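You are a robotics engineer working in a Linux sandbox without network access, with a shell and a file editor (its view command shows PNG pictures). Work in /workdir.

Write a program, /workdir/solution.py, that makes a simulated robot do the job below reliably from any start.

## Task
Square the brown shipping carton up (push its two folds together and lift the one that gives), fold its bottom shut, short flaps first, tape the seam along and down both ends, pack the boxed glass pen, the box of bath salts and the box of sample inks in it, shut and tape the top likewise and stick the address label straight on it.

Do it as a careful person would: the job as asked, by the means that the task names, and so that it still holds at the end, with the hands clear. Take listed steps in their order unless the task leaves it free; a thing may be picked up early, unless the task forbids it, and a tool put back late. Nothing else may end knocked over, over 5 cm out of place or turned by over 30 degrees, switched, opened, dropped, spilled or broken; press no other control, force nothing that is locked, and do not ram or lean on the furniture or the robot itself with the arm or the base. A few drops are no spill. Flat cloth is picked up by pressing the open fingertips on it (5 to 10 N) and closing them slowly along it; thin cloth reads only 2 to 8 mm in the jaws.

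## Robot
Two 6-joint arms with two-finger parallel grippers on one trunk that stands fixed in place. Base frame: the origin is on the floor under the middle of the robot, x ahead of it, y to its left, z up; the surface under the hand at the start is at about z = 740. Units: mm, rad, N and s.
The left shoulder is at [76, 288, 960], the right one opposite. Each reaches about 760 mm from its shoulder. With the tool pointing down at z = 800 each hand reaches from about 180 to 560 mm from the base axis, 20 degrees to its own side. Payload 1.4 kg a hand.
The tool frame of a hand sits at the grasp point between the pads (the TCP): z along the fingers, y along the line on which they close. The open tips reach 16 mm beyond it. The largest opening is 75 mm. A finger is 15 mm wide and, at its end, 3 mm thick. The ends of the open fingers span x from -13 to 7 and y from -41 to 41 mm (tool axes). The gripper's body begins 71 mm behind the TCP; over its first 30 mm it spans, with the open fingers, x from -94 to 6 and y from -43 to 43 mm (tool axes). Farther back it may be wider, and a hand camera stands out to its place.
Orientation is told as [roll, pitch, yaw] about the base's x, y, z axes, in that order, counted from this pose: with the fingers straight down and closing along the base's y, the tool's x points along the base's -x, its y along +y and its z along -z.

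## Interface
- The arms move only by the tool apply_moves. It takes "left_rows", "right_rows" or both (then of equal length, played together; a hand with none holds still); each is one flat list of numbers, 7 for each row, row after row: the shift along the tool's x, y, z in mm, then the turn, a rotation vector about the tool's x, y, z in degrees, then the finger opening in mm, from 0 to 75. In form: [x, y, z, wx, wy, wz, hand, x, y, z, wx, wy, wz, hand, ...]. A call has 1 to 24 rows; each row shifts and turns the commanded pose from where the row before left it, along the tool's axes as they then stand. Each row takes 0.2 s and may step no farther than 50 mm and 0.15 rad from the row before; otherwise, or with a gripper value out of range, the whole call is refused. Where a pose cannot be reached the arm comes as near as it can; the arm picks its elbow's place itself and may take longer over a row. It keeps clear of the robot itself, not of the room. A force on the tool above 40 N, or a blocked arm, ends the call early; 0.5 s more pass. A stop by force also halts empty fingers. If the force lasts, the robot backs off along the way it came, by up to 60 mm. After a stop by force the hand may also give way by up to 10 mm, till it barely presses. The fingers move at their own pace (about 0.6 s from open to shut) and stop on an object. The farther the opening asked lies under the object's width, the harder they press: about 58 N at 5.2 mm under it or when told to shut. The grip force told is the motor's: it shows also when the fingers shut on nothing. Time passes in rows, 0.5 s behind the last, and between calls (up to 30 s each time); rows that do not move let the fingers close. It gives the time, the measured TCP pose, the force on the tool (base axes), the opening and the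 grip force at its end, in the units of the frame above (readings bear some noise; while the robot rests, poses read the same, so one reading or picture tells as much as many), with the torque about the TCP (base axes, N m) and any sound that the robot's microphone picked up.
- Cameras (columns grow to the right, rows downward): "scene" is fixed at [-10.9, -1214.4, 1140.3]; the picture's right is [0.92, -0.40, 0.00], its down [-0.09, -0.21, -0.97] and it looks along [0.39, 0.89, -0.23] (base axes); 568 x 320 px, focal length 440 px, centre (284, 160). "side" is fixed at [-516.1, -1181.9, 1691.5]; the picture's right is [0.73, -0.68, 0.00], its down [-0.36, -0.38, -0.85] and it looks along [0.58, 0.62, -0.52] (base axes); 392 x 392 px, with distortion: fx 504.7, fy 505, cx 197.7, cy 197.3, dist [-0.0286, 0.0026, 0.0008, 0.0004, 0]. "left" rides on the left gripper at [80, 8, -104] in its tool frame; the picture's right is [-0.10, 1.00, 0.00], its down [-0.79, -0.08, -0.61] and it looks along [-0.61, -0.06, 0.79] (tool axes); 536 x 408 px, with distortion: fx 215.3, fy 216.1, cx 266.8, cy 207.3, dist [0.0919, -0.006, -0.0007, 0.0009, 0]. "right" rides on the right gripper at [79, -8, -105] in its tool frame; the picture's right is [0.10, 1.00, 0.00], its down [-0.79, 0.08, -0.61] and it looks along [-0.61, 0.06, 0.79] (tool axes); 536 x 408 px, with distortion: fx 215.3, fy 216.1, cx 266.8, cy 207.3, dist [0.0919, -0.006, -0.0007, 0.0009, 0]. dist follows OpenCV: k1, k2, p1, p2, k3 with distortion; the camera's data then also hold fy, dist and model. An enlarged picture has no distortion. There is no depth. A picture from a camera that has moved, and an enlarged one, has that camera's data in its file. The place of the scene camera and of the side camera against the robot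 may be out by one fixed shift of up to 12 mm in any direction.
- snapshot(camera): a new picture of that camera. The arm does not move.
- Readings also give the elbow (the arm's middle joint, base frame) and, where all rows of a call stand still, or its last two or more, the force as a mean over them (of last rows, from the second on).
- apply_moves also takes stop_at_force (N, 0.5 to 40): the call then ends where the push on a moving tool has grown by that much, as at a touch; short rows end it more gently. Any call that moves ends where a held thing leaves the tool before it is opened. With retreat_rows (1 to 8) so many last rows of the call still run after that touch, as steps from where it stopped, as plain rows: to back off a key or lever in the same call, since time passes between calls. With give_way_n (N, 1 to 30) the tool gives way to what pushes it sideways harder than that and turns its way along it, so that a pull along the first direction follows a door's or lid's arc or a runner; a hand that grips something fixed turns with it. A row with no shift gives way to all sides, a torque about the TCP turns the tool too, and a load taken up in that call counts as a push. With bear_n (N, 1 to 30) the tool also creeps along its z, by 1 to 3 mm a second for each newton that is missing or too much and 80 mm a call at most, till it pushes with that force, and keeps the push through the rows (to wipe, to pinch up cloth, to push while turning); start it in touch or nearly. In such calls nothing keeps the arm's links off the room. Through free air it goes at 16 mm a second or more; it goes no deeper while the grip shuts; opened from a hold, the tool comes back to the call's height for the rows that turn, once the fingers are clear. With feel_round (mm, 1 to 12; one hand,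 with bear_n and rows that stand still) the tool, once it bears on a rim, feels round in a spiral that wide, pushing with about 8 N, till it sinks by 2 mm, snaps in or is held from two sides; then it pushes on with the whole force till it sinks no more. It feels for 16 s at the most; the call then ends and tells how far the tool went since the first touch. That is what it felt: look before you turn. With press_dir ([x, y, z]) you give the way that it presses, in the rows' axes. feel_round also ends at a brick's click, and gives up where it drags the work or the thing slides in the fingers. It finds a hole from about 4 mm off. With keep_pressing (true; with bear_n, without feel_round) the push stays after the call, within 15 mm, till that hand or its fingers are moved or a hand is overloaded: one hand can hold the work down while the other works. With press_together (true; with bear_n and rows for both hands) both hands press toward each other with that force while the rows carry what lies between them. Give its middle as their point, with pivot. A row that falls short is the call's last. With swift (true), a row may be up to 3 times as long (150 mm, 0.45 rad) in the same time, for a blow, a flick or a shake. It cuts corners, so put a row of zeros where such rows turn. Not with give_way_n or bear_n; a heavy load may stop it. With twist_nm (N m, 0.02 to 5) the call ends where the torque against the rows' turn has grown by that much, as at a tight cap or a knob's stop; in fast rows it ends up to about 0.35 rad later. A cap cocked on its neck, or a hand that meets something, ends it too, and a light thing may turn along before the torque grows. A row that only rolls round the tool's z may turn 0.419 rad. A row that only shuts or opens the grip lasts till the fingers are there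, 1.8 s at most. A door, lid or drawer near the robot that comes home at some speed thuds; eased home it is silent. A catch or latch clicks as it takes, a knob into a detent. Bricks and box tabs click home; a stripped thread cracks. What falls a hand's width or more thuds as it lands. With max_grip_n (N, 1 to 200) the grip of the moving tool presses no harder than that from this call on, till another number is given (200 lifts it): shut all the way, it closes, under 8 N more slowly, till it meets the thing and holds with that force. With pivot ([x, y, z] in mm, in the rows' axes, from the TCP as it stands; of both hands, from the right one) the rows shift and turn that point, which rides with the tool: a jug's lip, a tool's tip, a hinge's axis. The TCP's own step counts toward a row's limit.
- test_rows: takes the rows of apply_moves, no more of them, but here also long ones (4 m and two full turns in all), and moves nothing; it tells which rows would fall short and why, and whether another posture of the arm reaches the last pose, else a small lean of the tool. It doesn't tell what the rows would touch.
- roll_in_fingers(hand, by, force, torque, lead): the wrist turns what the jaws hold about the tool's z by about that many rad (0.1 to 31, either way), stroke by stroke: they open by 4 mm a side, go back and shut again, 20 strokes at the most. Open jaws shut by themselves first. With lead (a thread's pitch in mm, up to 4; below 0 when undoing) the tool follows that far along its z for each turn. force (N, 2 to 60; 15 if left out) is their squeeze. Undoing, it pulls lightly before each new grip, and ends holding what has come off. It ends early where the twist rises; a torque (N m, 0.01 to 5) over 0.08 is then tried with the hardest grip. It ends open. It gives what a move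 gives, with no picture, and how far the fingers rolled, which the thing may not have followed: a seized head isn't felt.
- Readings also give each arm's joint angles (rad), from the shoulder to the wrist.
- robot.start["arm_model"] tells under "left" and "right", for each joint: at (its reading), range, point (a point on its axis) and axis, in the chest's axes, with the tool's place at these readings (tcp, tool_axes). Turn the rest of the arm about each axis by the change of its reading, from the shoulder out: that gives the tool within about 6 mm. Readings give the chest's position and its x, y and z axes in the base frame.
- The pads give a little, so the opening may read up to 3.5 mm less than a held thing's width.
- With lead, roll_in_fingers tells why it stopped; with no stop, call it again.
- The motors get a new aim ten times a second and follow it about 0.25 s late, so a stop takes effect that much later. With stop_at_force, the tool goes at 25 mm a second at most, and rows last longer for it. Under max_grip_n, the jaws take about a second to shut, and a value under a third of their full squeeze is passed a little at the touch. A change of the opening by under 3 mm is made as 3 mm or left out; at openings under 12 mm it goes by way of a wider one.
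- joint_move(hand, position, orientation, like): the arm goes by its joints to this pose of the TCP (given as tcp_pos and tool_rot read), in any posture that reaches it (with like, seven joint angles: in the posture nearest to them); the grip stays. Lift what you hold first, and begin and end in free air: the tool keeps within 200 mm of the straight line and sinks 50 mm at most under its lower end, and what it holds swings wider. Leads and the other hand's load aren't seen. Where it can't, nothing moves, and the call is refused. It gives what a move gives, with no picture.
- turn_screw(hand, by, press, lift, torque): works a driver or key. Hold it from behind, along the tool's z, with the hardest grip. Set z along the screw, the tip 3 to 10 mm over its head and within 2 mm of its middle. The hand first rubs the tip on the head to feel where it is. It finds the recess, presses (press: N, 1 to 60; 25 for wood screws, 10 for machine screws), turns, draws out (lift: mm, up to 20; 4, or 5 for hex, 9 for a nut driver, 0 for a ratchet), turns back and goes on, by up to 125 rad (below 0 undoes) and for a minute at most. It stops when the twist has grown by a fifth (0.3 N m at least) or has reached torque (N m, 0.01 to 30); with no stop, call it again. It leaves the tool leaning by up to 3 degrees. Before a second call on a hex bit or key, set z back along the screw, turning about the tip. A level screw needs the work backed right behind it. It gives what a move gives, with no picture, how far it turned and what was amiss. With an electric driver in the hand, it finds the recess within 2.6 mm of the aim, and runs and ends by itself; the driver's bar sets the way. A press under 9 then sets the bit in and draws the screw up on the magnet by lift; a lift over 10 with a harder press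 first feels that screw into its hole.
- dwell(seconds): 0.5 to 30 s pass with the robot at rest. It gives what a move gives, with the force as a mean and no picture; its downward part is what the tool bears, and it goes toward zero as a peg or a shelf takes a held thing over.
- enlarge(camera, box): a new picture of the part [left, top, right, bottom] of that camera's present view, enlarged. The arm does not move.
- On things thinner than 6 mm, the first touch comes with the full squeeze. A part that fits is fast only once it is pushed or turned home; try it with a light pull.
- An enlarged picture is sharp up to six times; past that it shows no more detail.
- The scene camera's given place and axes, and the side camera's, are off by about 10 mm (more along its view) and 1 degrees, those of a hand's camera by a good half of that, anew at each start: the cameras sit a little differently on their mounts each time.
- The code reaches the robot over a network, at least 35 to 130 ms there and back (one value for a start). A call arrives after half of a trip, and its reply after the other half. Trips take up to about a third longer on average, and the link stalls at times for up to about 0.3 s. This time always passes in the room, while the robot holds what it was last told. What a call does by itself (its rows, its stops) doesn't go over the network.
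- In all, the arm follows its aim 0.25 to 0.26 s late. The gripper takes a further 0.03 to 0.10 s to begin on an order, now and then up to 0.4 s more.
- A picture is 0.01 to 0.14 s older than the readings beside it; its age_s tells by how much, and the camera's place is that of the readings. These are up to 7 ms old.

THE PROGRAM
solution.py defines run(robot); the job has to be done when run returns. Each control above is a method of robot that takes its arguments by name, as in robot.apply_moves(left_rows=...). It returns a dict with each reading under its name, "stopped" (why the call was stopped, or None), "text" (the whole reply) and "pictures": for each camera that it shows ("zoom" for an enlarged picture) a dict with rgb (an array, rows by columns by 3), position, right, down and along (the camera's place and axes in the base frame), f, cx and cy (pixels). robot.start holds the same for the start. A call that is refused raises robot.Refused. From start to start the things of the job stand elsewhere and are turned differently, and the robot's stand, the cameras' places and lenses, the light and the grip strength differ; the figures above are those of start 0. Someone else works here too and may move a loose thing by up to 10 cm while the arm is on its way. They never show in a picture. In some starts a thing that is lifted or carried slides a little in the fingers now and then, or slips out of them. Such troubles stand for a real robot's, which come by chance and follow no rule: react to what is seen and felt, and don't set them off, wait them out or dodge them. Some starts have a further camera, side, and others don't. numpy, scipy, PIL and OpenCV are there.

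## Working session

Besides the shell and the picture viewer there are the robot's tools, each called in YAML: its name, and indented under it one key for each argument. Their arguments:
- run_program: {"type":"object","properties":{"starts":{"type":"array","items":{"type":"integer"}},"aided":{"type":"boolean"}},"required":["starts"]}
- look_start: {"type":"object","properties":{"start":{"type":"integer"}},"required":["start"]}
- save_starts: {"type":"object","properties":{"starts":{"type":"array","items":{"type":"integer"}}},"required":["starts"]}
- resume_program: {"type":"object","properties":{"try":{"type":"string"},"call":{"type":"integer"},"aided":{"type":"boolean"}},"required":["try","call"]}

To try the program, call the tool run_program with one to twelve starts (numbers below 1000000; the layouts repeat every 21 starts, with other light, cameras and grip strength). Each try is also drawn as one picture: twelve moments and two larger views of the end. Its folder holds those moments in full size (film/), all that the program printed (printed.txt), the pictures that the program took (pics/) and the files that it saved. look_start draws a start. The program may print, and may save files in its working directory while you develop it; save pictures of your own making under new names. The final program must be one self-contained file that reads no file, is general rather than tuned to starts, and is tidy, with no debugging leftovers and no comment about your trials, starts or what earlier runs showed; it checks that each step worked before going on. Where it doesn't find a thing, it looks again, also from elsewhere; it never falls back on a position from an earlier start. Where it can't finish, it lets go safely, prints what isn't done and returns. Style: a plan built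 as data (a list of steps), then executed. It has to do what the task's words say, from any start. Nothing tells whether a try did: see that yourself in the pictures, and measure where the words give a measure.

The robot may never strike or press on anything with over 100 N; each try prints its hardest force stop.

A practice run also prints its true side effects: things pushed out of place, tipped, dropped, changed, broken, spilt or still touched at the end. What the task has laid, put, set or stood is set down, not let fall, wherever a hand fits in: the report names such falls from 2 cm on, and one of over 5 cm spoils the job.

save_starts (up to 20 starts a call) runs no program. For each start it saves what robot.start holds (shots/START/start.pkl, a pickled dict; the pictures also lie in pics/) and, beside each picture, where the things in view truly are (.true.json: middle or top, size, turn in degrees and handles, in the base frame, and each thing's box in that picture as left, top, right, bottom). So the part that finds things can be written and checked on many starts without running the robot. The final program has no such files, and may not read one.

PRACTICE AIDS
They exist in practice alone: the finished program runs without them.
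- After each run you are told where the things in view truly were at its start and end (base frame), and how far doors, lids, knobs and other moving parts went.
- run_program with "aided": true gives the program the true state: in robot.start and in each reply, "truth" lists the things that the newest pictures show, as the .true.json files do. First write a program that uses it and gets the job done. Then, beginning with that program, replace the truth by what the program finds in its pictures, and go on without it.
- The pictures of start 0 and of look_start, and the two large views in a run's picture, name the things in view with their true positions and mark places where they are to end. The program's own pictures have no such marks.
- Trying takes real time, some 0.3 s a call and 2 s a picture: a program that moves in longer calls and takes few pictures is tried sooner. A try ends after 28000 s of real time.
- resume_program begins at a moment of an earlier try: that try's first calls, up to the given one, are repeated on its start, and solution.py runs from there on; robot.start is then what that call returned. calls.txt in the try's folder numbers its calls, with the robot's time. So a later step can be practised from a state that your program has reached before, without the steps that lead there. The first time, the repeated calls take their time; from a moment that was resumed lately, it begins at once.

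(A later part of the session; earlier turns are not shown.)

```bash
cd /workdir && cat src/job.py
```

```text
# ----------------------------------------------------------------------------------------------------------------------
# The job
# ----------------------------------------------------------------------------------------------------------------------

TAPING_GRASPS = [gun_grasp(True, lean) for lean in (-12, -6, 0)]
GUN_CHOICES = {(False, 30): 0, (False, 22): 0.5, (False, 14): 2, (False, 6): 5, (True, -12): 0, (True, -24): 0.3, (True, 0): 0.3, (True, 10): 2,
               (False, 35): 3, (False, 30, 10): 3, (False, 35, 12): 6, (False, 35, 20): 10, (False, 38, 26): 16, (False, 35, -12): 6}
GUN_GRASPS = [gun_grasp(*choice) for choice in GUN_CHOICES], list(GUN_CHOICES.values())
IDEAL_SITES = {SIDE: (410, -200, -5), BOTTOM: (430, -170, 3), TOP: (450, -165, 3)}
SLANTS = (40, 33)                                                 # by how much the carton may be turned for taping
SHIFTS = np.array(sorted(np.mgrid[-120:121:15, -165:76:15, 0:1].reshape(3, -1).T, key=lambda shift: np.hypot(shift[0], 1.3 * shift[1])))
TURNED_SHIFTS = (SHIFTS[:, None] + np.outer([0, -8, 8], Z)).reshape(-1, 3)
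UNSEEN = [Box(pose(), [0, -1100, 0], [1200, 500, TABLE + 80]), Box(pose(), [-300, 420, 0], [1200, 600, 2000]),
          Box(pose([550, 0, TABLE], rot(Y, 22)), [0, -650, 0], [300, 20, 310])]           # kept clear of till the room is known


LEANING, CREASED = 4.5, 40                                        # the angles from which a flap counts as leaning in, and as creased
NO_ROOM = "there is no room to work in"


def shut(carton):
    return carton.folded(WALLS, carton.up, 90)


def roomiest(sites, suits, leeways=(9, 4, 0)):
    """The first of these sites that suits even if the carton misses it by as much as may be."""
    misses = np.array([[1, 0.6, -0.25], [1, 0.6, 0.25], [-1, -0.6, 0]])
    suiting = tee(filter(suits, sites), len(leeways))
    return first((site for leeway, sites in zip(leeways, suiting) for site in sites if all(map(suits, site + leeway * misses))), NO_ROOM)


class Job:
    """For each step, a method that does it and one that tells whether it is done."""

    def __init__(self, robot):
        rig = self.rig = Rig(robot)
        self.calibration, self.sight, self.hands = Calibration(rig), Sight(rig), Handling(rig)
        self.carrying = Carrying(rig, self.sight)
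        self.packing, self.taping, self.labelling = Packing(rig, self.carrying), Taping(rig, self.hands), Labelling(rig, self.hands)
        self.goods = {thing.name: thing for thing in (boxed("pen", "purple", [200, 44, 33], 1.0), boxed("bath salts", "yellow", [100, 55, 40], 2.0),
                                                      boxed("inks", "teal", [80, 52, 45], 1.5))}
        self.gun, self.label = Gun(), Label()
        self.sites, self.slants = {}, {}                           # where the carton is squared and each end closed, how it is taped
        self.stands, self.landings = {}, {}                        # where it can be tumbled, where it shall be when an end has come up
        self.moved, self.packed, self.ends_with_tape, self.attempt = set(), set(), set(), 0
        self.label_laid = self.label_pressed = False
        rig.obstacles["unseen"] = UNSEEN

    def see_carton(self):
        """The carton, looked at anew if it has been touched."""
        hands = self.hands
        if hands.guesses:
            hands.place_carton(self.sight.find_carton(hands.guesses, hands.bent))
            hands.guesses = []
        return hands.carton

    # Getting to know the place

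    def find_mounts(self):
        for arm in self.rig.arms:
            if not arm.mounted and not arm.find_mount(self.rig.look(arm)):
                arm.find_mount(self.sight.scan(arm.name, (250, 600), (-400, 100)))

    def mounts_found(self):
        return all(arm.mounted for arm in self.rig.arms)

    def calibrate(self):
        rig, calibration = self.rig, self.calibration
        for arm in (rig.right, rig.left):
            calibration.add(rig.look(arm))
        for arm in (rig.right, rig.left):
            rig.park(rig.other(arm))
            for _ in range(14):
                if calibration.count(arm) >= 8:
                    break
                view = calibration.next_view(arm) if calibration.views else None
                if view is None:
                    calibration.add(self.sight.scan(arm.name, (250, 700), (-500, 50)))
                else:
                    rig.travel(arm, view)
                    calibration.add(rig.look(arm))

    def calibrated(self):
        return all(self.calibration.count(arm) >= 7 for arm in self.rig.arms)

    def survey(self):
        sight = self.sight
        pictures = self.calibration.pictures() + [sight.scan(*area) for area in AREAS[:4]]
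        carton = lying_carton(self.calibration.carton, 2)
        sight.table = table = find_table(pictures, carton.corners()[:, 0].min())
        self.rig.obstacles["room"] = room_boxes(table, first([find_board(pictures, table)], "the board with the instructions is not found"))
        for thing in [self.label, self.gun, *self.goods.values()]:
            sight.search(thing, pictures)
        self.hands.place_carton(carton)
        self.calibration.views.clear()
        del self.rig.obstacles["unseen"]

    def surveyed(self):
        return self.hands.carton is not None

    # Making room

    def plan_taping(self, carton, grasps=TAPING_GRASPS):
        for grasp in grasps:
            with self.rig.right.supposing(**load_of(self.gun, grasp), grip=self.gun.width), self.rig.without(self.gun.name):
                strip = self.taping.plan(shut(carton), grasp)
            if strip:
                return strip
        return None

    def plan_closing(self, carton):
        """How to fold the long flaps, where the seam can be taped as well; or None."""
        return self.plan_taping(carton) and self.hands.plan_folding(carton.folded(SHORT_WALLS, carton.up, 90), LONG_FOLD)

    def suits_lying(self, carton):
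        """Whether the carton can be squared and stood up from where it lies."""
        hands = self.hands
        return (self.sight.on_table(carton.frame[:3, 3], 70) and hands.plan_bending(carton, raising(2))
                and hands.plan_bending(carton, overbending(64)) and self.plan_tumble(carton, BOTTOM, 3))

    def suits_closing(self, carton, slant, leeway):
        """Whether the standing carton can be closed at its site, also if it stands a little nearer or farther."""
        hands, slanted = self.hands, [carton.at([carton.site[0] + off, carton.site[1], slant]) for off in (0, -leeway, leeway)]
        return (self.sight.on_table(carton.frame[:3, 3], 90) and hands.has_room([carton, *slanted], 10) and all(map(self.plan_taping, slanted))
                and hands.plan_push(carton, slanted[0]) and hands.plan_folding(carton, SHORT_FOLD) and self.plan_closing(slanted[0]))

    def suits_tipping(self, carton):
        """Whether the carton, with its bottom shut and uppermost, can be laid on its side from where it stands."""
        return self.sight.on_table(carton.frame[:3, 3], 65) and self.plan_tumble(carton, TOP, 1)

    def suits_turning(self, carton):
        """Whether the carton, with its bottom shut, can be stood upright from where it lies."""
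        return self.plan_turn(carton, [carton.at(carton.site, TOP)])

    def handover_spots(self, thing):
        """Places where a box may be set down for the right hand, and how awkward they are for it."""
        spots = np.array([thing.lying(x, y, yaw) for x in range(240, 541, 20) for y in range(-40, 181, 20) for yaw in range(0, 360, 15)])
        spots = spots[self.carrying.room_at(thing, spots) > 10]
        return spots, self.carrying.rate(self.rig.right, thing, spots, packing_grasps(thing)).min(axis=1)

    def suits_packing(self, carton, spots):
        """Whether the right hand can pack the carton at its site, with so many places beside it to take each box from."""
        with self.rig.without(carton=carton.boxes()):
            return self.sight.on_table(carton.frame[:3, 3], 85) and self.hands.has_room([carton], 10) and all(
                (self.handover_spots(thing)[1] < 10).sum() >= spots and self.packing.plan(carton, thing, packing_grasps(thing)[0])
                for thing in self.goods.values())

    def choose_sites(self):
        """Chooses where the carton shall lie and stand, as if the gun and the goods were out of the way."""
        tube, sites, stands = Carton(np.eye(4)), self.sites, self.stands
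        tray = tube.folded(WALLS, BOTTOM, 90)
        with self.rig.without(self.gun.name, *self.goods):
            for up, carton in ((TOP, tray), (BOTTOM, tube)):
                choices = ((site, slant, leeway) for leeway in (12, 0) for site in IDEAL_SITES[up] + SHIFTS for slant in SLANTS)
                sites[up], self.slants[up], _ = first((c for c in choices if self.suits_closing(carton.at(c[0], up), *c[1:])), NO_ROOM)
            choices = (site for spots in (14, 2) for site in sites[TOP] + SHIFTS[:90] if self.suits_packing(tray.at(site, TOP), spots))
            self.landings = {BOTTOM: sites[BOTTOM], TOP: first(choices, NO_ROOM)}
            stands[TOP] = roomiest(self.landings[TOP] + TURNED_SHIFTS, lambda site: self.suits_turning(tray.at(site, SIDE)))
            stands[BOTTOM] = roomiest(sites[BOTTOM] + TURNED_SHIFTS, lambda site: self.suits_tipping(tray.at(site, BOTTOM)))
            sites[SIDE] = roomiest(IDEAL_SITES[SIDE] + TURNED_SHIFTS[:300], lambda site: self.suits_lying(tube.at(site, SIDE)), (16, 9, 4, 0))

    def sites_chosen(self):
        return SIDE in self.sites

    def crowding(self, thing, frames, spare=0):
        """For frames of a thing, by how many mm it reaches into the space that the hands need round the carton, with some to spare."""
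        frames, balls, (xs, ys, _) = np.reshape(frames, (-1, 4, 4)), thing.balls(), np.transpose([*self.sites.values(), *self.stands.values(), *self.landings.values()])
        space = Box(pose(), [-500, ys.min() - 330, 0], [xs.max() + 180, ys.max() + 300, 2000])
        centres = balls[:, :3] @ frames[:, :3, :3].transpose(0, 2, 1) + frames[:, None, :3, 3]
        return np.maximum((balls[:, 3] + spare - space.distance(centres)).max(axis=1), 0)

    def crowding_goods(self):
        return [thing for thing in self.goods.values() if thing.name not in self.moved and self.crowding(thing, thing.frame) > 0]

    def move_goods(self, thing, spots, costs, dragging):
        """The left hand takes a box to the best of these spots. Tells whether it can."""
        choices = np.array([(flipped, lean, roll) for flipped in (0, 1) for lean in range(-40, 41, 10) for roll in (0, -8, 8, -15, 15)])
        grasps, awkward = [box_grasp(thing, *choice) for choice in choices], np.abs(choices) ** [1, 1, 3] @ [0, 0.05, 0.007]
        if dragging and (self.carrying.rate(self.rig.left, thing, thing.frame, grasps) + awkward).min() > 12:
            self.carrying.drag(self.rig.left, thing, grasps, awkward)
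        return self.carrying.move(self.rig.left, thing, grasps, awkward, spots, costs)

    def clear_goods(self):
        while self.crowding_goods():
            for dragging, thing in product((False, True), sorted(self.crowding_goods(), key=lambda thing: -thing.frame[1, 3])):
                spots = np.array([thing.lying(x, y, yaw) for x in range(240, 661, 30) for y in range(100, 431, 25) for yaw in range(0, 360, 30)])
                if self.move_goods(thing, spots, self.crowding(thing, spots) / 3 - spots[:, 1, 3] / 60 + thing.span(spots, X) / 60, dragging):
                    self.moved.add(thing.name)
                    break
            else:
                raise Trouble("the goods cannot be moved out of the way")

    def goods_clear(self):
        return not self.crowding_goods()

    def lay_gun_ready(self):
        """Lays the gun out of the way and so that the right hand can take it in the grasp for taping."""
        gun, right = self.gun, self.rig.right
        spots = np.array([gun.lying(x, y, yaw) for x in range(300, 661, 30) for y in range(-800, -439, 30) for yaw in range(0, 360, 12)])
        costs = self.carrying.rate(right, gun, spots, TAPING_GRASPS).max(axis=1) + self.crowding(gun, spots) / 3 + self.crowding(gun, spots, 80) / 20
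        if not self.carrying.move(right, gun, *GUN_GRASPS, spots, costs):
            raise Trouble("the tape gun cannot be laid ready")
        self.moved.add(gun.name)

    def gun_ready(self):
        gun = self.gun
        within_reach = np.isfinite(self.carrying.rate(self.rig.right, gun, gun.frame, TAPING_GRASPS)).all()
        return within_reach and (gun.name in self.moved or not self.crowding(gun, gun.frame))

    def return_gun(self):
        spots = [nudged(self.gun.home, [x, y, yaw]) for x in (0, -12, 12) for y in (0, -12, 12) for yaw in (0, -8, 8)]
        costs = np.array([sum(gap(spot, self.gun.home)) for spot in spots])
        if not self.carrying.move(self.rig.right, self.gun, *GUN_GRASPS, spots, costs):
            raise Trouble("the tape gun cannot be put back")

    def gun_returned(self):
        return self.gun.home is None or np.less(gap(self.gun.frame, self.gun.home), (28, 15)).all()

    # Squaring the carton, and turning it

    def slide(self):
        self.hands.expect(self.hands.carton)
        carton = self.see_carton()
        goal = lying_carton(bed_of(carton.copy(corner=90).at(self.sites[SIDE])), carton.corner)
        self.hands.slide(first([self.hands.plan_slide(carton, goal)], "the hands cannot slide the carton"))

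    def slid(self):
        carton = self.see_carton()
        near = np.less(gap(bed_of(carton), bed_of(carton.copy(corner=90).at(self.sites[SIDE]))), np.multiply([20, 6], 1 + self.attempt / 2)).all()
        return near and (self.attempt > 2 or self.suits_lying(lying_carton(bed_of(carton), 90)))

    def bend(self, phases):
        carton = self.see_carton()
        self.hands.bend(first([self.hands.plan_bending(carton, phases(carton.corner))], "the hands cannot reach the carton's folds"))

    def open_up(self):
        if self.see_carton().corner < 8 and not self.slid():
            self.slide()
        self.bend(raising)

    def opened_up(self):
        return self.see_carton().corner > 50

    def square(self):
        self.bend(overbending if self.opened_up() else raising)

    def squared(self):
        return self.see_carton().corner > 85

    def slanted(self, end):
        return np.r_[self.sites[end][:2], self.slants[end]]

    def bring_nearer(self, site):
        """Pushes the carton toward a site or, where no push helps, carries it there."""
        def remoteness(carton):
            return np.linalg.norm((carton.site - site) * [1, 1, 2])

        hands, carton = self.hands, self.hands.carton
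        goals = [carton.at(site + shift) for shift in SHIFTS[:13]]
        pushes = filter(None, (hands.plan_push(carton, goal) for goal in goals))
        push = next((push for push in pushes if remoteness(push.stages[-1]) < 0.85 * remoteness(carton)), None)
        if push:
            hands.push(push)
        else:
            hands.tumble(first((hands.plan_tumble(carton, goal) for goal in goals), "the hands cannot move the carton"))

    def arrange(self, planner, site):
        """Brings the standing carton to a site, or near it to where the planner has a plan for it, and gives that plan."""
        def suits(site):
            there = carton.at(site)
            with self.rig.without(carton=there.boxes()):
                return self.sight.on_table(there.frame[:3, 3], 80) and self.hands.has_room([there]) and planner(there)

        for attempt in range(7):
            carton = self.see_carton()
            near = (np.abs(carton.site - site) < np.multiply([20, 20, 7], 1 + attempt / 3 + self.attempt / 2)).all()
            plan = near and planner(carton)
            if plan:
                return plan
            if near or not suits(site):
                site = roomiest(site + TURNED_SHIFTS, suits, (8, 0))
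            self.bring_nearer(site)
        raise Trouble("the carton does not come to where the hands can work on it")

    def plan_turn(self, carton, goals):
        """How to tumble the carton so that it lands as the first of these goals that it can, or None."""
        return next(filter(None, (self.hands.plan_tumble(carton, goal) for goal in goals if self.sight.on_table(goal.frame[:3, 3], 85))), None)

    def plan_tumble(self, carton, toward, choices=13):
        """How to give the carton the next quarter turn toward having an end uppermost, or None."""
        stand, landing = self.stands[toward], self.landings[toward]
        if carton.up == SIDE:
            sites = [*np.linspace(landing, stand, int(np.linalg.norm(landing - stand) / 20), False), *stand + SHIFTS[:choices]]
            goals = (carton.at(site, toward) for site in sites)
        else:
            goals = (goal for site in stand + SHIFTS[:choices] for goal in [carton.at(site, SIDE)] if toward == BOTTOM or self.suits_turning(goal))
        return self.plan_turn(carton, goals)

    def turn_over(self, up):
        """Tumbles the carton by quarter turns till this end of it is uppermost. Where need be, it is taken for quite square, or pushed."""
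        def planner(carton):
            return self.plan_tumble(carton, up) or self.plan_tumble(carton.copy(corner=90), up)

        for _ in range(2):
            carton = self.see_carton()
            if carton.up == SIDE and not self.squared():
                self.square()
            elif carton.up == SIDE:
                on_the_spot = (self.plan_turn(shape, (shape.at(site, up) for site in carton.site + TURNED_SHIFTS[:90]))
                               for shape in (carton, carton.copy(corner=90)))
                plan = planner(carton) or next(filter(None, on_the_spot), None)
                if plan:
                    self.hands.tumble(plan)
                else:
                    self.bring_nearer(self.sites[SIDE] if up == BOTTOM else self.stands[TOP])
            elif carton.up != up:
                self.hands.tumble(self.arrange(planner, self.stands[carton.up]))

    def turned_over(self, up):
        return self.see_carton().up == up

    # Closing an end

    def flap_angles(self, walls, end):
        return [self.see_carton().flaps[wall, end] for wall in walls]

    def fold_short_flaps(self, end):
        """Long flaps that lean in catch the short ones while these stand upright, and are then bent out first."""
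        def fold(creasing):
            return self.hands.fold(self.arrange(partial(self.hands.plan_folding, creasing=creasing), self.sites[end]))

        def upright():
            return min(self.flap_angles(SHORT_WALLS, end)) < LEANING * 3

        caught = self.attempt < 2 and upright() and max(self.flap_angles(LONG_WALLS, end)) > LEANING
        if caught or (not fold(SHORT_FOLD) and upright()):
            fold(SPREADING)

    def short_flaps_folded(self, end):
        return min(self.flap_angles(SHORT_WALLS, end)) > 82

    def fold_long_flaps(self, end):
        folded = self.hands.fold(self.arrange(self.plan_closing, self.slanted(end)))
        if not folded and max(self.flap_angles(LONG_WALLS, end)) < CREASED / 2:
            self.fold_short_flaps(end)

    def long_flaps_folded(self, end):
        return min(self.flap_angles(LONG_WALLS, end)) > CREASED

    def tape(self, end):
        rig, gun = self.rig, self.gun
        if not self.long_flaps_folded(end):
            self.fold_long_flaps(end)
        if not self.gun_ready():
            self.lay_gun_ready()
        self.carrying.take(rig.right, gun, self.arrange(self.plan_taping, self.slanted(end)).grasp)
        for _ in range(2):
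            self.carrying.regard(rig.right)
            strip = first([self.plan_taping(self.hands.carton, [gun.grasp])], "the gun cannot be drawn over the carton")
            rig.travel(rig.right, strip.start)
        self.ends_with_tape.add(end)
        self.taping.tape(strip, shut(self.hands.carton))
        self.carrying.set_down(rig.right, gun.frame)

    def taped(self, end):
        """The tape tells better than the carton's outline whether the flaps are shut; where the two differ, it is measured anew."""
        hands, seems_shut = self.hands, min(self.flap_angles(LONG_WALLS, end)) > 80
        taped = end in self.ends_with_tape and self.sight.taped(hands.carton, lenient=self.attempt > 1)
        if taped:
            hands.place_carton(shut(hands.carton))
        if taped != seems_shut:
            hands.expect(hands.carton.folded(LONG_WALLS, end, 90 if taped else SET * 90))
        return taped

    # Packing and labelling

    def pack(self, name):
        thing, right, carrying = self.goods[name], self.rig.right, self.carrying
        grasps = packing_grasps(thing)
        self.arrange(partial(self.packing.plan, thing=thing, grasp=grasps[0]), self.landings[TOP])
        if carrying.rate(right, thing, thing.frame, grasps).min() > 10:
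            if not self.move_goods(thing, *self.handover_spots(thing), True):
                raise Trouble(f"the left hand cannot pass the {name} to the right one")
        carrying.take(right, thing, grasps[carrying.rate(right, thing, thing.frame, grasps).argmin()])
        self.packing.lower(self.hands.carton, thing)
        self.hands.expect(self.hands.carton)
        if self.sight.inside(right, thing, self.hands.carton):
            self.packed.add(name)
        else:
            self.sight.search(thing)

    def is_packed(self, name):
        return name in self.packed

    def stick_label(self):
        rig, label, labelling = self.rig, self.label, self.labelling
        if self.label_laid and self.label_on_carton() is None:
            self.sight.search(label)
            self.label_laid = self.label_pressed = False
        if not self.label_laid:
            self.arrange(partial(labelling.plan, label=label.frame), self.slanted(TOP))
            rig.park(rig.right)
            self.sight.inspect(rig.left, label)
            plan = first([labelling.plan(self.hands.carton, label.frame)], "the label cannot be reached")
            labelling.take(plan.take)
            self.label_laid = True
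            labelling.lay(plan.lay, plan.pin)
        self.hands.expect(self.hands.carton)
        labelling.dab(*first([labelling.plan_dabbing(self.hands.carton)], "the label cannot be pressed on"))
        self.label_pressed = True

    def label_on_carton(self):
        """By how many degrees the label on the carton is askew, or None where it isn't seen there."""
        spot = seam_of(self.see_carton()) @ LABEL_SPOT
        for arm, elevations in product(self.rig.arms[::-1], ((60, 88), (40, 65))):
            frame = found_near(self.label, [self.rig.watch(arm, self.label.marks(spot)[0].corners(), (180, 260), elevations)], spot, 30)
            self.note("label seen", frame is not None and gap(frame, spot))
            if frame is not None:
                return gap(frame, spot)[1]
        return None

    def labelled(self):
        askew = self.label_on_carton() if self.label_pressed else None
        return askew is not None and askew < 10

    def let_go(self):
        self.carrying.recover()

    def hands_empty(self):
        return not self.carrying.loads

    def clear_hands(self):
        for arm in self.rig.arms:
            self.rig.park(arm)

    def hands_clear(self):
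        return all(np.abs(arm.q - PARKED[arm.name]).max() < 0.3 for arm in self.rig.arms)


Step = namedtuple("Step", "name do done arguments", defaults=[()])
TRIES = 5


def closing(name, end):
    return [Step(f"fold the short flaps of the {name}", Job.fold_short_flaps, Job.short_flaps_folded, [end]),
            Step(f"fold the long flaps of the {name}", Job.fold_long_flaps, Job.long_flaps_folded, [end]),
            Step(f"tape the {name}", Job.tape, Job.taped, [end])]


TIDYING = [Step("set down what the hands hold", Job.let_go, Job.hands_empty),
           Step("put the tape gun back", Job.return_gun, Job.gun_returned),
           Step("take the hands clear", Job.clear_hands, Job.hands_clear)]
PLAN = [Step("find how the cameras sit on the hands", Job.find_mounts, Job.mounts_found),
        Step("find the carton and calibrate the arms on it", Job.calibrate, Job.calibrated),
        Step("find the table and the things on it", Job.survey, Job.surveyed),
        Step("choose where to work", Job.choose_sites, Job.sites_chosen),
        Step("move the goods out of the way", Job.clear_goods, Job.goods_clear),
        Step("lay the tape gun ready", Job.lay_gun_ready, Job.gun_ready),
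        Step("slide the flat carton to its site", Job.slide, Job.slid),
        Step("push the carton's folds together", Job.open_up, Job.opened_up),
        Step("square the carton", Job.square, Job.squared),
        Step("stand the carton bottom up", Job.turn_over, Job.turned_over, [BOTTOM]),
        *closing("bottom", BOTTOM),
        Step("stand the carton upright", Job.turn_over, Job.turned_over, [TOP]),
        *(Step(f"pack the {name}", Job.pack, Job.is_packed, [name]) for name in SEATS),
        *closing("top", TOP),
        Step("stick the label on", Job.stick_label, Job.labelled)]


def work(job, step):
    """Does a step until its check is passed. Tells whether it was."""
    troubled, job.rig.wariness = False, 0.0
    for attempt in range(TRIES + 1):
        try:
            if troubled:
                job.carrying.recover()
            job.attempt, job.rig.squeeze, troubled = attempt, 1.5 * attempt * troubled, False
            if step.done(job, *step.arguments):
                return True
            if attempt < TRIES:
                step.do(job, *step.arguments)
        except Exception as trouble:
            print(f"{step.name}: {trouble}")
            troubled = True
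    return False


def run(robot):
    job, undone = Job(robot), list(PLAN)
    while undone and work(job, undone[0]):
        undone.pop(0)
    undone += [step for step in TIDYING if not work(job, step)]
    print("Not done: " + "; ".join(step.name for step in undone) if undone else "Done.")
```

```bash
cd /workdir && cat dev/aid.py; ls -t exp | head; f=$(ls -t exp/*.py | head -1); cat $f; cut -c1-170 runs/111_start229/calls.txt | sed -n 215,250p
```

```text
# ---- development: logging, checkpoints, truth as a safety net ----
RESUME=None; STOP_AFTER=None; AID=True; JOB=None; PEEK=False
TK={'pen':'pen','bath salts':'bath_salts','inks':'sample_inks','tape gun':'red_tape_gun','label':'address_label'}
def carton_of(t):
    if 'c' in t: return flat(*t['c']['centre'][:2],t['c']['yaw'])
    w=t.get('c_back_wall') or t['c_right_wall']; yaw=heading(-np.array(w['axis']))-90
    T=flat(*w['pivot'][:2],yaw); return T@pose([-265 if 'c_back_wall' in t else -115,0,0])
def aided(): return bool(TAP.truth) and not globals().get('DRY') and hasattr(JOB,'G')
def tframe(th,like=None):
    t=TAP.truth.get(TK[th.name])
    if t is None: return None
    f=JOB.G@pose(t['centre'],rot(Z,t['yaw']+90*(th.name=='label')))
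    if like is not None and th.name!='tape gun' and f[:3,0]@like[:3,0]<0: f=nudged(f,[0,0,180])
    return f
def brief(c): return f"{c.site.round(1).tolist()} up{c.frame[2,2]:.2f} c{c.corner:.1f} "+' '.join(str([int(round(c.flaps[w,e])) for w in WALLS]).replace(' ','') for e in (-1,1))
def _note(self,tag,*more):
    if globals().get('DRY'): return
    rig=JOB.rig; t=TAP.truth.get('address_label')
    log('  .',tag,*[np.round(np.array(m,float),1).tolist() for m in more],*[f"{a.name[0]}{apply(a.tool,TIP)-apply(a.target,TIP)}" for a in rig.arms],'|',brief(truth_carton(G=JOB.G)) if aided() else '',
        *([t['centre'],t['yaw'],t['tilt'],t['foot_top_z']] if t and isinstance(self,Labelling) else []))
    if PEEK and tag in ('arrived','label taken','laid','pinned','dabbed','lowered'):
        for a in rig.arms: rig.look(a)
for _c in (Handling,Taping,Packing,Labelling,Job): _c.note=_note
def record(kind,**d):
    os.makedirs('cases',exist_ok=True); dump(dict(kind=kind,G=getattr(JOB,'G',None),truth=TAP.truth,others={k:v for k,v in JOB.rig.obstacles.items()},table=JOB.sight.table,**d),f'cases/{TAP.n:04d}_{kind}.pkl')
def wrap_method(cls,name):
    def deco(f):
        real=getattr(cls,name); setattr(cls,name,lambda self,*a,**k: f(real,self,*a,**k))
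    return deco
@wrap_method(Sight,'find_carton')
def _(real,self,guesses,flaps=()):
    n=len(LOOKS); t0=time.process_time()
    try: c=real(self,guesses,flaps)
    except Trouble: c=None
    t=truth_carton(G=JOB.G) if aided() else None
    record('carton',looks=LOOKS[n:],guesses=guesses,flaps=flaps,found=c,true=t)
    log('  seen',c and brief(c),f'cpu{time.process_time()-t0:.0f}')
    if t is not None:
        ok=c is not None and c.up==t.up and np.abs(c.site-t.site).max()<8 and abs(c.corner-t.corner)<4 and max(abs(c.flaps[k]-t.flaps[k]) for k in t.flaps)<8
        log('  true',brief(t),'' if ok else 'BAD')
        if c is None and AID and t.misfit<3: log('  AID'); c=t.at(t.site) if abs(t.frame[2,2]-t.up)<.02 else t
    if c is None: raise Trouble('the carton is not found')
    return c
def _against_truth(self,thing,what):
    f=tframe(thing,thing.frame) if aided() else None
    if f is None: return log('  '+what,thing.name,thing.frame[:2,3],round(heading(thing.frame[:,0])))
    d=inv(f)@thing.frame; bad=np.linalg.norm(d[:2,3])>9 or abs(heading(d[:,0]))>6
    log('  '+what,thing.name,thing.frame[:2,3],round(heading(thing.frame[:,0])),'err',d[:3,3],round(heading(d[:,0]),1),'tilt',TAP.truth[TK[thing.name]]['tilt'],'BAD'*int(bad))
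@wrap_method(Sight,'search')
def _(real,self,thing,pictures=()):
    n=len(LOOKS); before=thing.frame
    try: real(self,thing,pictures)
    except Trouble:
        log('  search FAILED',thing.name)
        if not (aided() and AID): raise
        f=tframe(thing); self.place(thing,thing.lying(*f[:2,3],heading(f[:,0])))
    record('search',looks=[p.n for p in pictures]+LOOKS[n:],name=thing.name,before=before,found=thing.frame); _against_truth(self,thing,'search')
@wrap_method(Sight,'relook')
def _(real,self,arm,thing):
    n=len(LOOKS); before=thing.frame; r=real(self,arm,thing)
    record('relook',looks=LOOKS[n:n+1],name=thing.name,before=before,found=thing.frame); _against_truth(self,thing,f'relook {int(r)}'); return r
@wrap_method(Sight,'grasp_of')
def _(real,self,arm,thing):
    n=len(LOOKS); g=real(self,arm,thing); old=thing.grasp if thing.seen_grasp is None else thing.seen_grasp; record('grasp',looks=LOOKS[n:],name=thing.name,before=old,found=g)
    t=TAP.truth.get(TK[thing.name]) if aided() else None; d=None if g is None else inv(g)@old
    log('  grasp0' if thing.seen_grasp is None else '  grasp',thing.name,*(['unseen'] if g is None else [d[:3,3],np.degrees(logm(d[:3,:3]))]),'w',arm.width,*(['true-old',apply(JOB.G,t['centre'])-(arm.tool@inv(thing.grasp))[:3,3],t['tilt']] if t else []))
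    return g
@wrap_method(Sight,'taped')
def _(real,self,carton,lenient):
    n=len(LOOKS); r=real(self,carton,lenient); record('taped',looks=LOOKS[n:],carton=carton,found=r); log('  taped',r); return r
@wrap_method(Sight,'inside')
def _(real,self,arm,thing,carton):
    n=len(LOOKS); r=real(self,arm,thing,carton); record('inside',looks=LOOKS[n:],carton=carton,name=thing.name,before=thing.frame,found=r)
    f=tframe(thing) if aided() else None
    if f is None: log('  inside',thing.name,r); return r
    d=inv(floor_of(truth_carton(G=JOB.G)))@f; log('  inside',thing.name,r,d[:3,3],round(wrap(heading(d[:,0]),180)),TAP.truth[TK[thing.name]]['tilt'])
    return r
@wrap_method(Job,'survey')
def _(real,self):
    self.G=self.calibration.carton@inv(carton_of(TAP.truth)) if TAP.truth else np.eye(4)
    log('  calib',self.calibration.place,*[a.errors[:11] for a in self.rig.arms]); real(self)
    log('  table',self.sight.table[:2,3],round(heading(self.sight.table[:,0]),1),'board',self.rig.obstacles['room'][0].frame[:2,3])
@wrap_method(Job,'choose_sites')
def _(real,self):
    real(self); log('  sites',{k:v.tolist() for k,v in self.sites.items()},self.slants,{k:v.tolist() for k,v in self.stands.items()},self.landings[TOP])
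@wrap_method(Job,'labelled')
def _(real,self):
    r=real(self)
    if self.label_laid: log('  labelled',r,TAP.truth.get('address_label'))
    return r
_print0=print
def print(*a,**k):
    e=sys.exc_info()[1]
    if 'file' not in k and 'TAP' in globals(): log('PRINT',*a,*(['@','>'.join(f.name for f in traceback.extract_tb(e.__traceback__)[1:])] if e else []))
    if 'file' not in k and e is not None and not isinstance(e,Trouble) and sys._getframe(1).f_code.co_name=='work': raise e
    _print0(*a,**k)
_work0=work
BEGUN=[None]; PATIENCE=520
@wrap_method(Rig,'call')
def _(real,self,*a,**k):
    r=real(self,*a,**k); BEGUN[0]=BEGUN[0] or TAP.time
    if TAP.time-BEGUN[0]>PATIENCE: log('IMPATIENT'); raise StopIteration
    return r
def work(job,step):
    k=(PLAN+TIDYING).index(step); log('STEP',k,step.name); BEGUN[:]=[TAP.time or None]; t0=time.process_time(); ok=_work0(job,step)
    log('  end',ok,f'cpu{time.process_time()-t0:.0f}'); job.next=k+1
    if k>=2: job.calibration.views=[]
    if ok and k>=2 and not globals().get('DRY'): checkpoint(job,f's{k+1}')
    if (not ok and STOP_ON_FAIL) or k==STOP_AFTER: raise StopIteration
    return ok
STOP_ON_FAIL=True
_run0=run; _Job0=Job.__init__
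def run(robot):
    global JOB
    job=begin(robot,RESUME)
    for steps in (PLAN,TIDYING): steps[:]=[s._replace(do=getattr(Job,s.do.__name__),done=getattr(Job,s.done.__name__)) for s in steps]
    def init(self,robot):
        global JOB
        JOB=self
        if job: self.label_pressed=False; self.ends_with_tape=set(); self.slants={}; self.stands={}; self.landings={}; self.attempt=0; vars(self).update(vars(job)); vars(self.carrying).setdefault('lost',[]); [vars(a).setdefault('thickness',20.) for a in self.rig.arms]
        else: _Job0(self,robot)
    Job.__init__=init
    if job:
        _w=globals()['work']; globals()['work']=lambda j,s: (PLAN+TIDYING).index(s)<job.next or _w(j,s)
    try: _run0(TAP)
    except StopIteration: print('stopped after step',JOB.next-1)
    except Exception: print(traceback.format_exc()[-900:])
r.py
x.py
settle.py
fr.py
fr5.py
fr4.py
fr3.py
fr2.py
tum.py
fric.py
RESUME='107_start219/ck_*_s4*'; STOP_AFTER=4
_N=[0]
@wrap_method(Job,'goods_clear')
def _(real,self):
    if _N[0]==0:
        _N[0]=1; thing=self.goods['bath salts']
        choices = np.array([(flipped, lean, roll) for flipped in (0, 1) for lean in range(-10, 11, 10) for roll in (0,)])
        grasps, awkward = [box_grasp(thing, *choice) for choice in choices], np.abs(choices) ** [1, 1, 3] @ [0, 0.05, 0.007]
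        log('forced drag',self.carrying.rate(self.rig.left, thing, thing.frame, grasps)); self.carrying.drag(self.rig.left,thing,grasps,awkward)
    return real(self)
@wrap_method(Carrying,'plan_drag')
def _(real,self,*a):
    w=real(self,*a); log('drag',w and w.poses[[0,-1],:3,3]); return w
215 412.6 s apply_moves
216 418.1 s apply_moves
217 421.3 s apply_moves
218 424.3 s apply_moves
219 439.9 s dwell
220 445.3 s apply_moves
221 450.9 s apply_moves
222 451.0 s snapshot
223 452.7 s apply_moves
224 452.8 s snapshot
225 456.4 s apply_moves
226 462.3 s apply_moves
227 463.5 s apply_moves
228 467.1 s apply_moves
229 467.9 s apply_moves
230 468.7 s apply_moves
231 469.5 s apply_moves
232 471.1 s apply_moves
233 472.6 s apply_moves
234 478.0 s apply_moves
235 481.7 s apply_moves
236 483.9 s apply_moves
237 489.5 s apply_moves
238 489.6 s snapshot
239 495.6 s apply_moves
240 499.0 s apply_moves
241 499.1 s snapshot
242 502.9 s apply_moves
243 520.2 s apply_moves
244 521.0 s joint_move
245 526.9 s apply_moves
246 528.5 s apply_moves
247 544.2 s dwell
248 545.0 s joint_move
249 546.0 s apply_moves
250 547.2 s apply_moves
```

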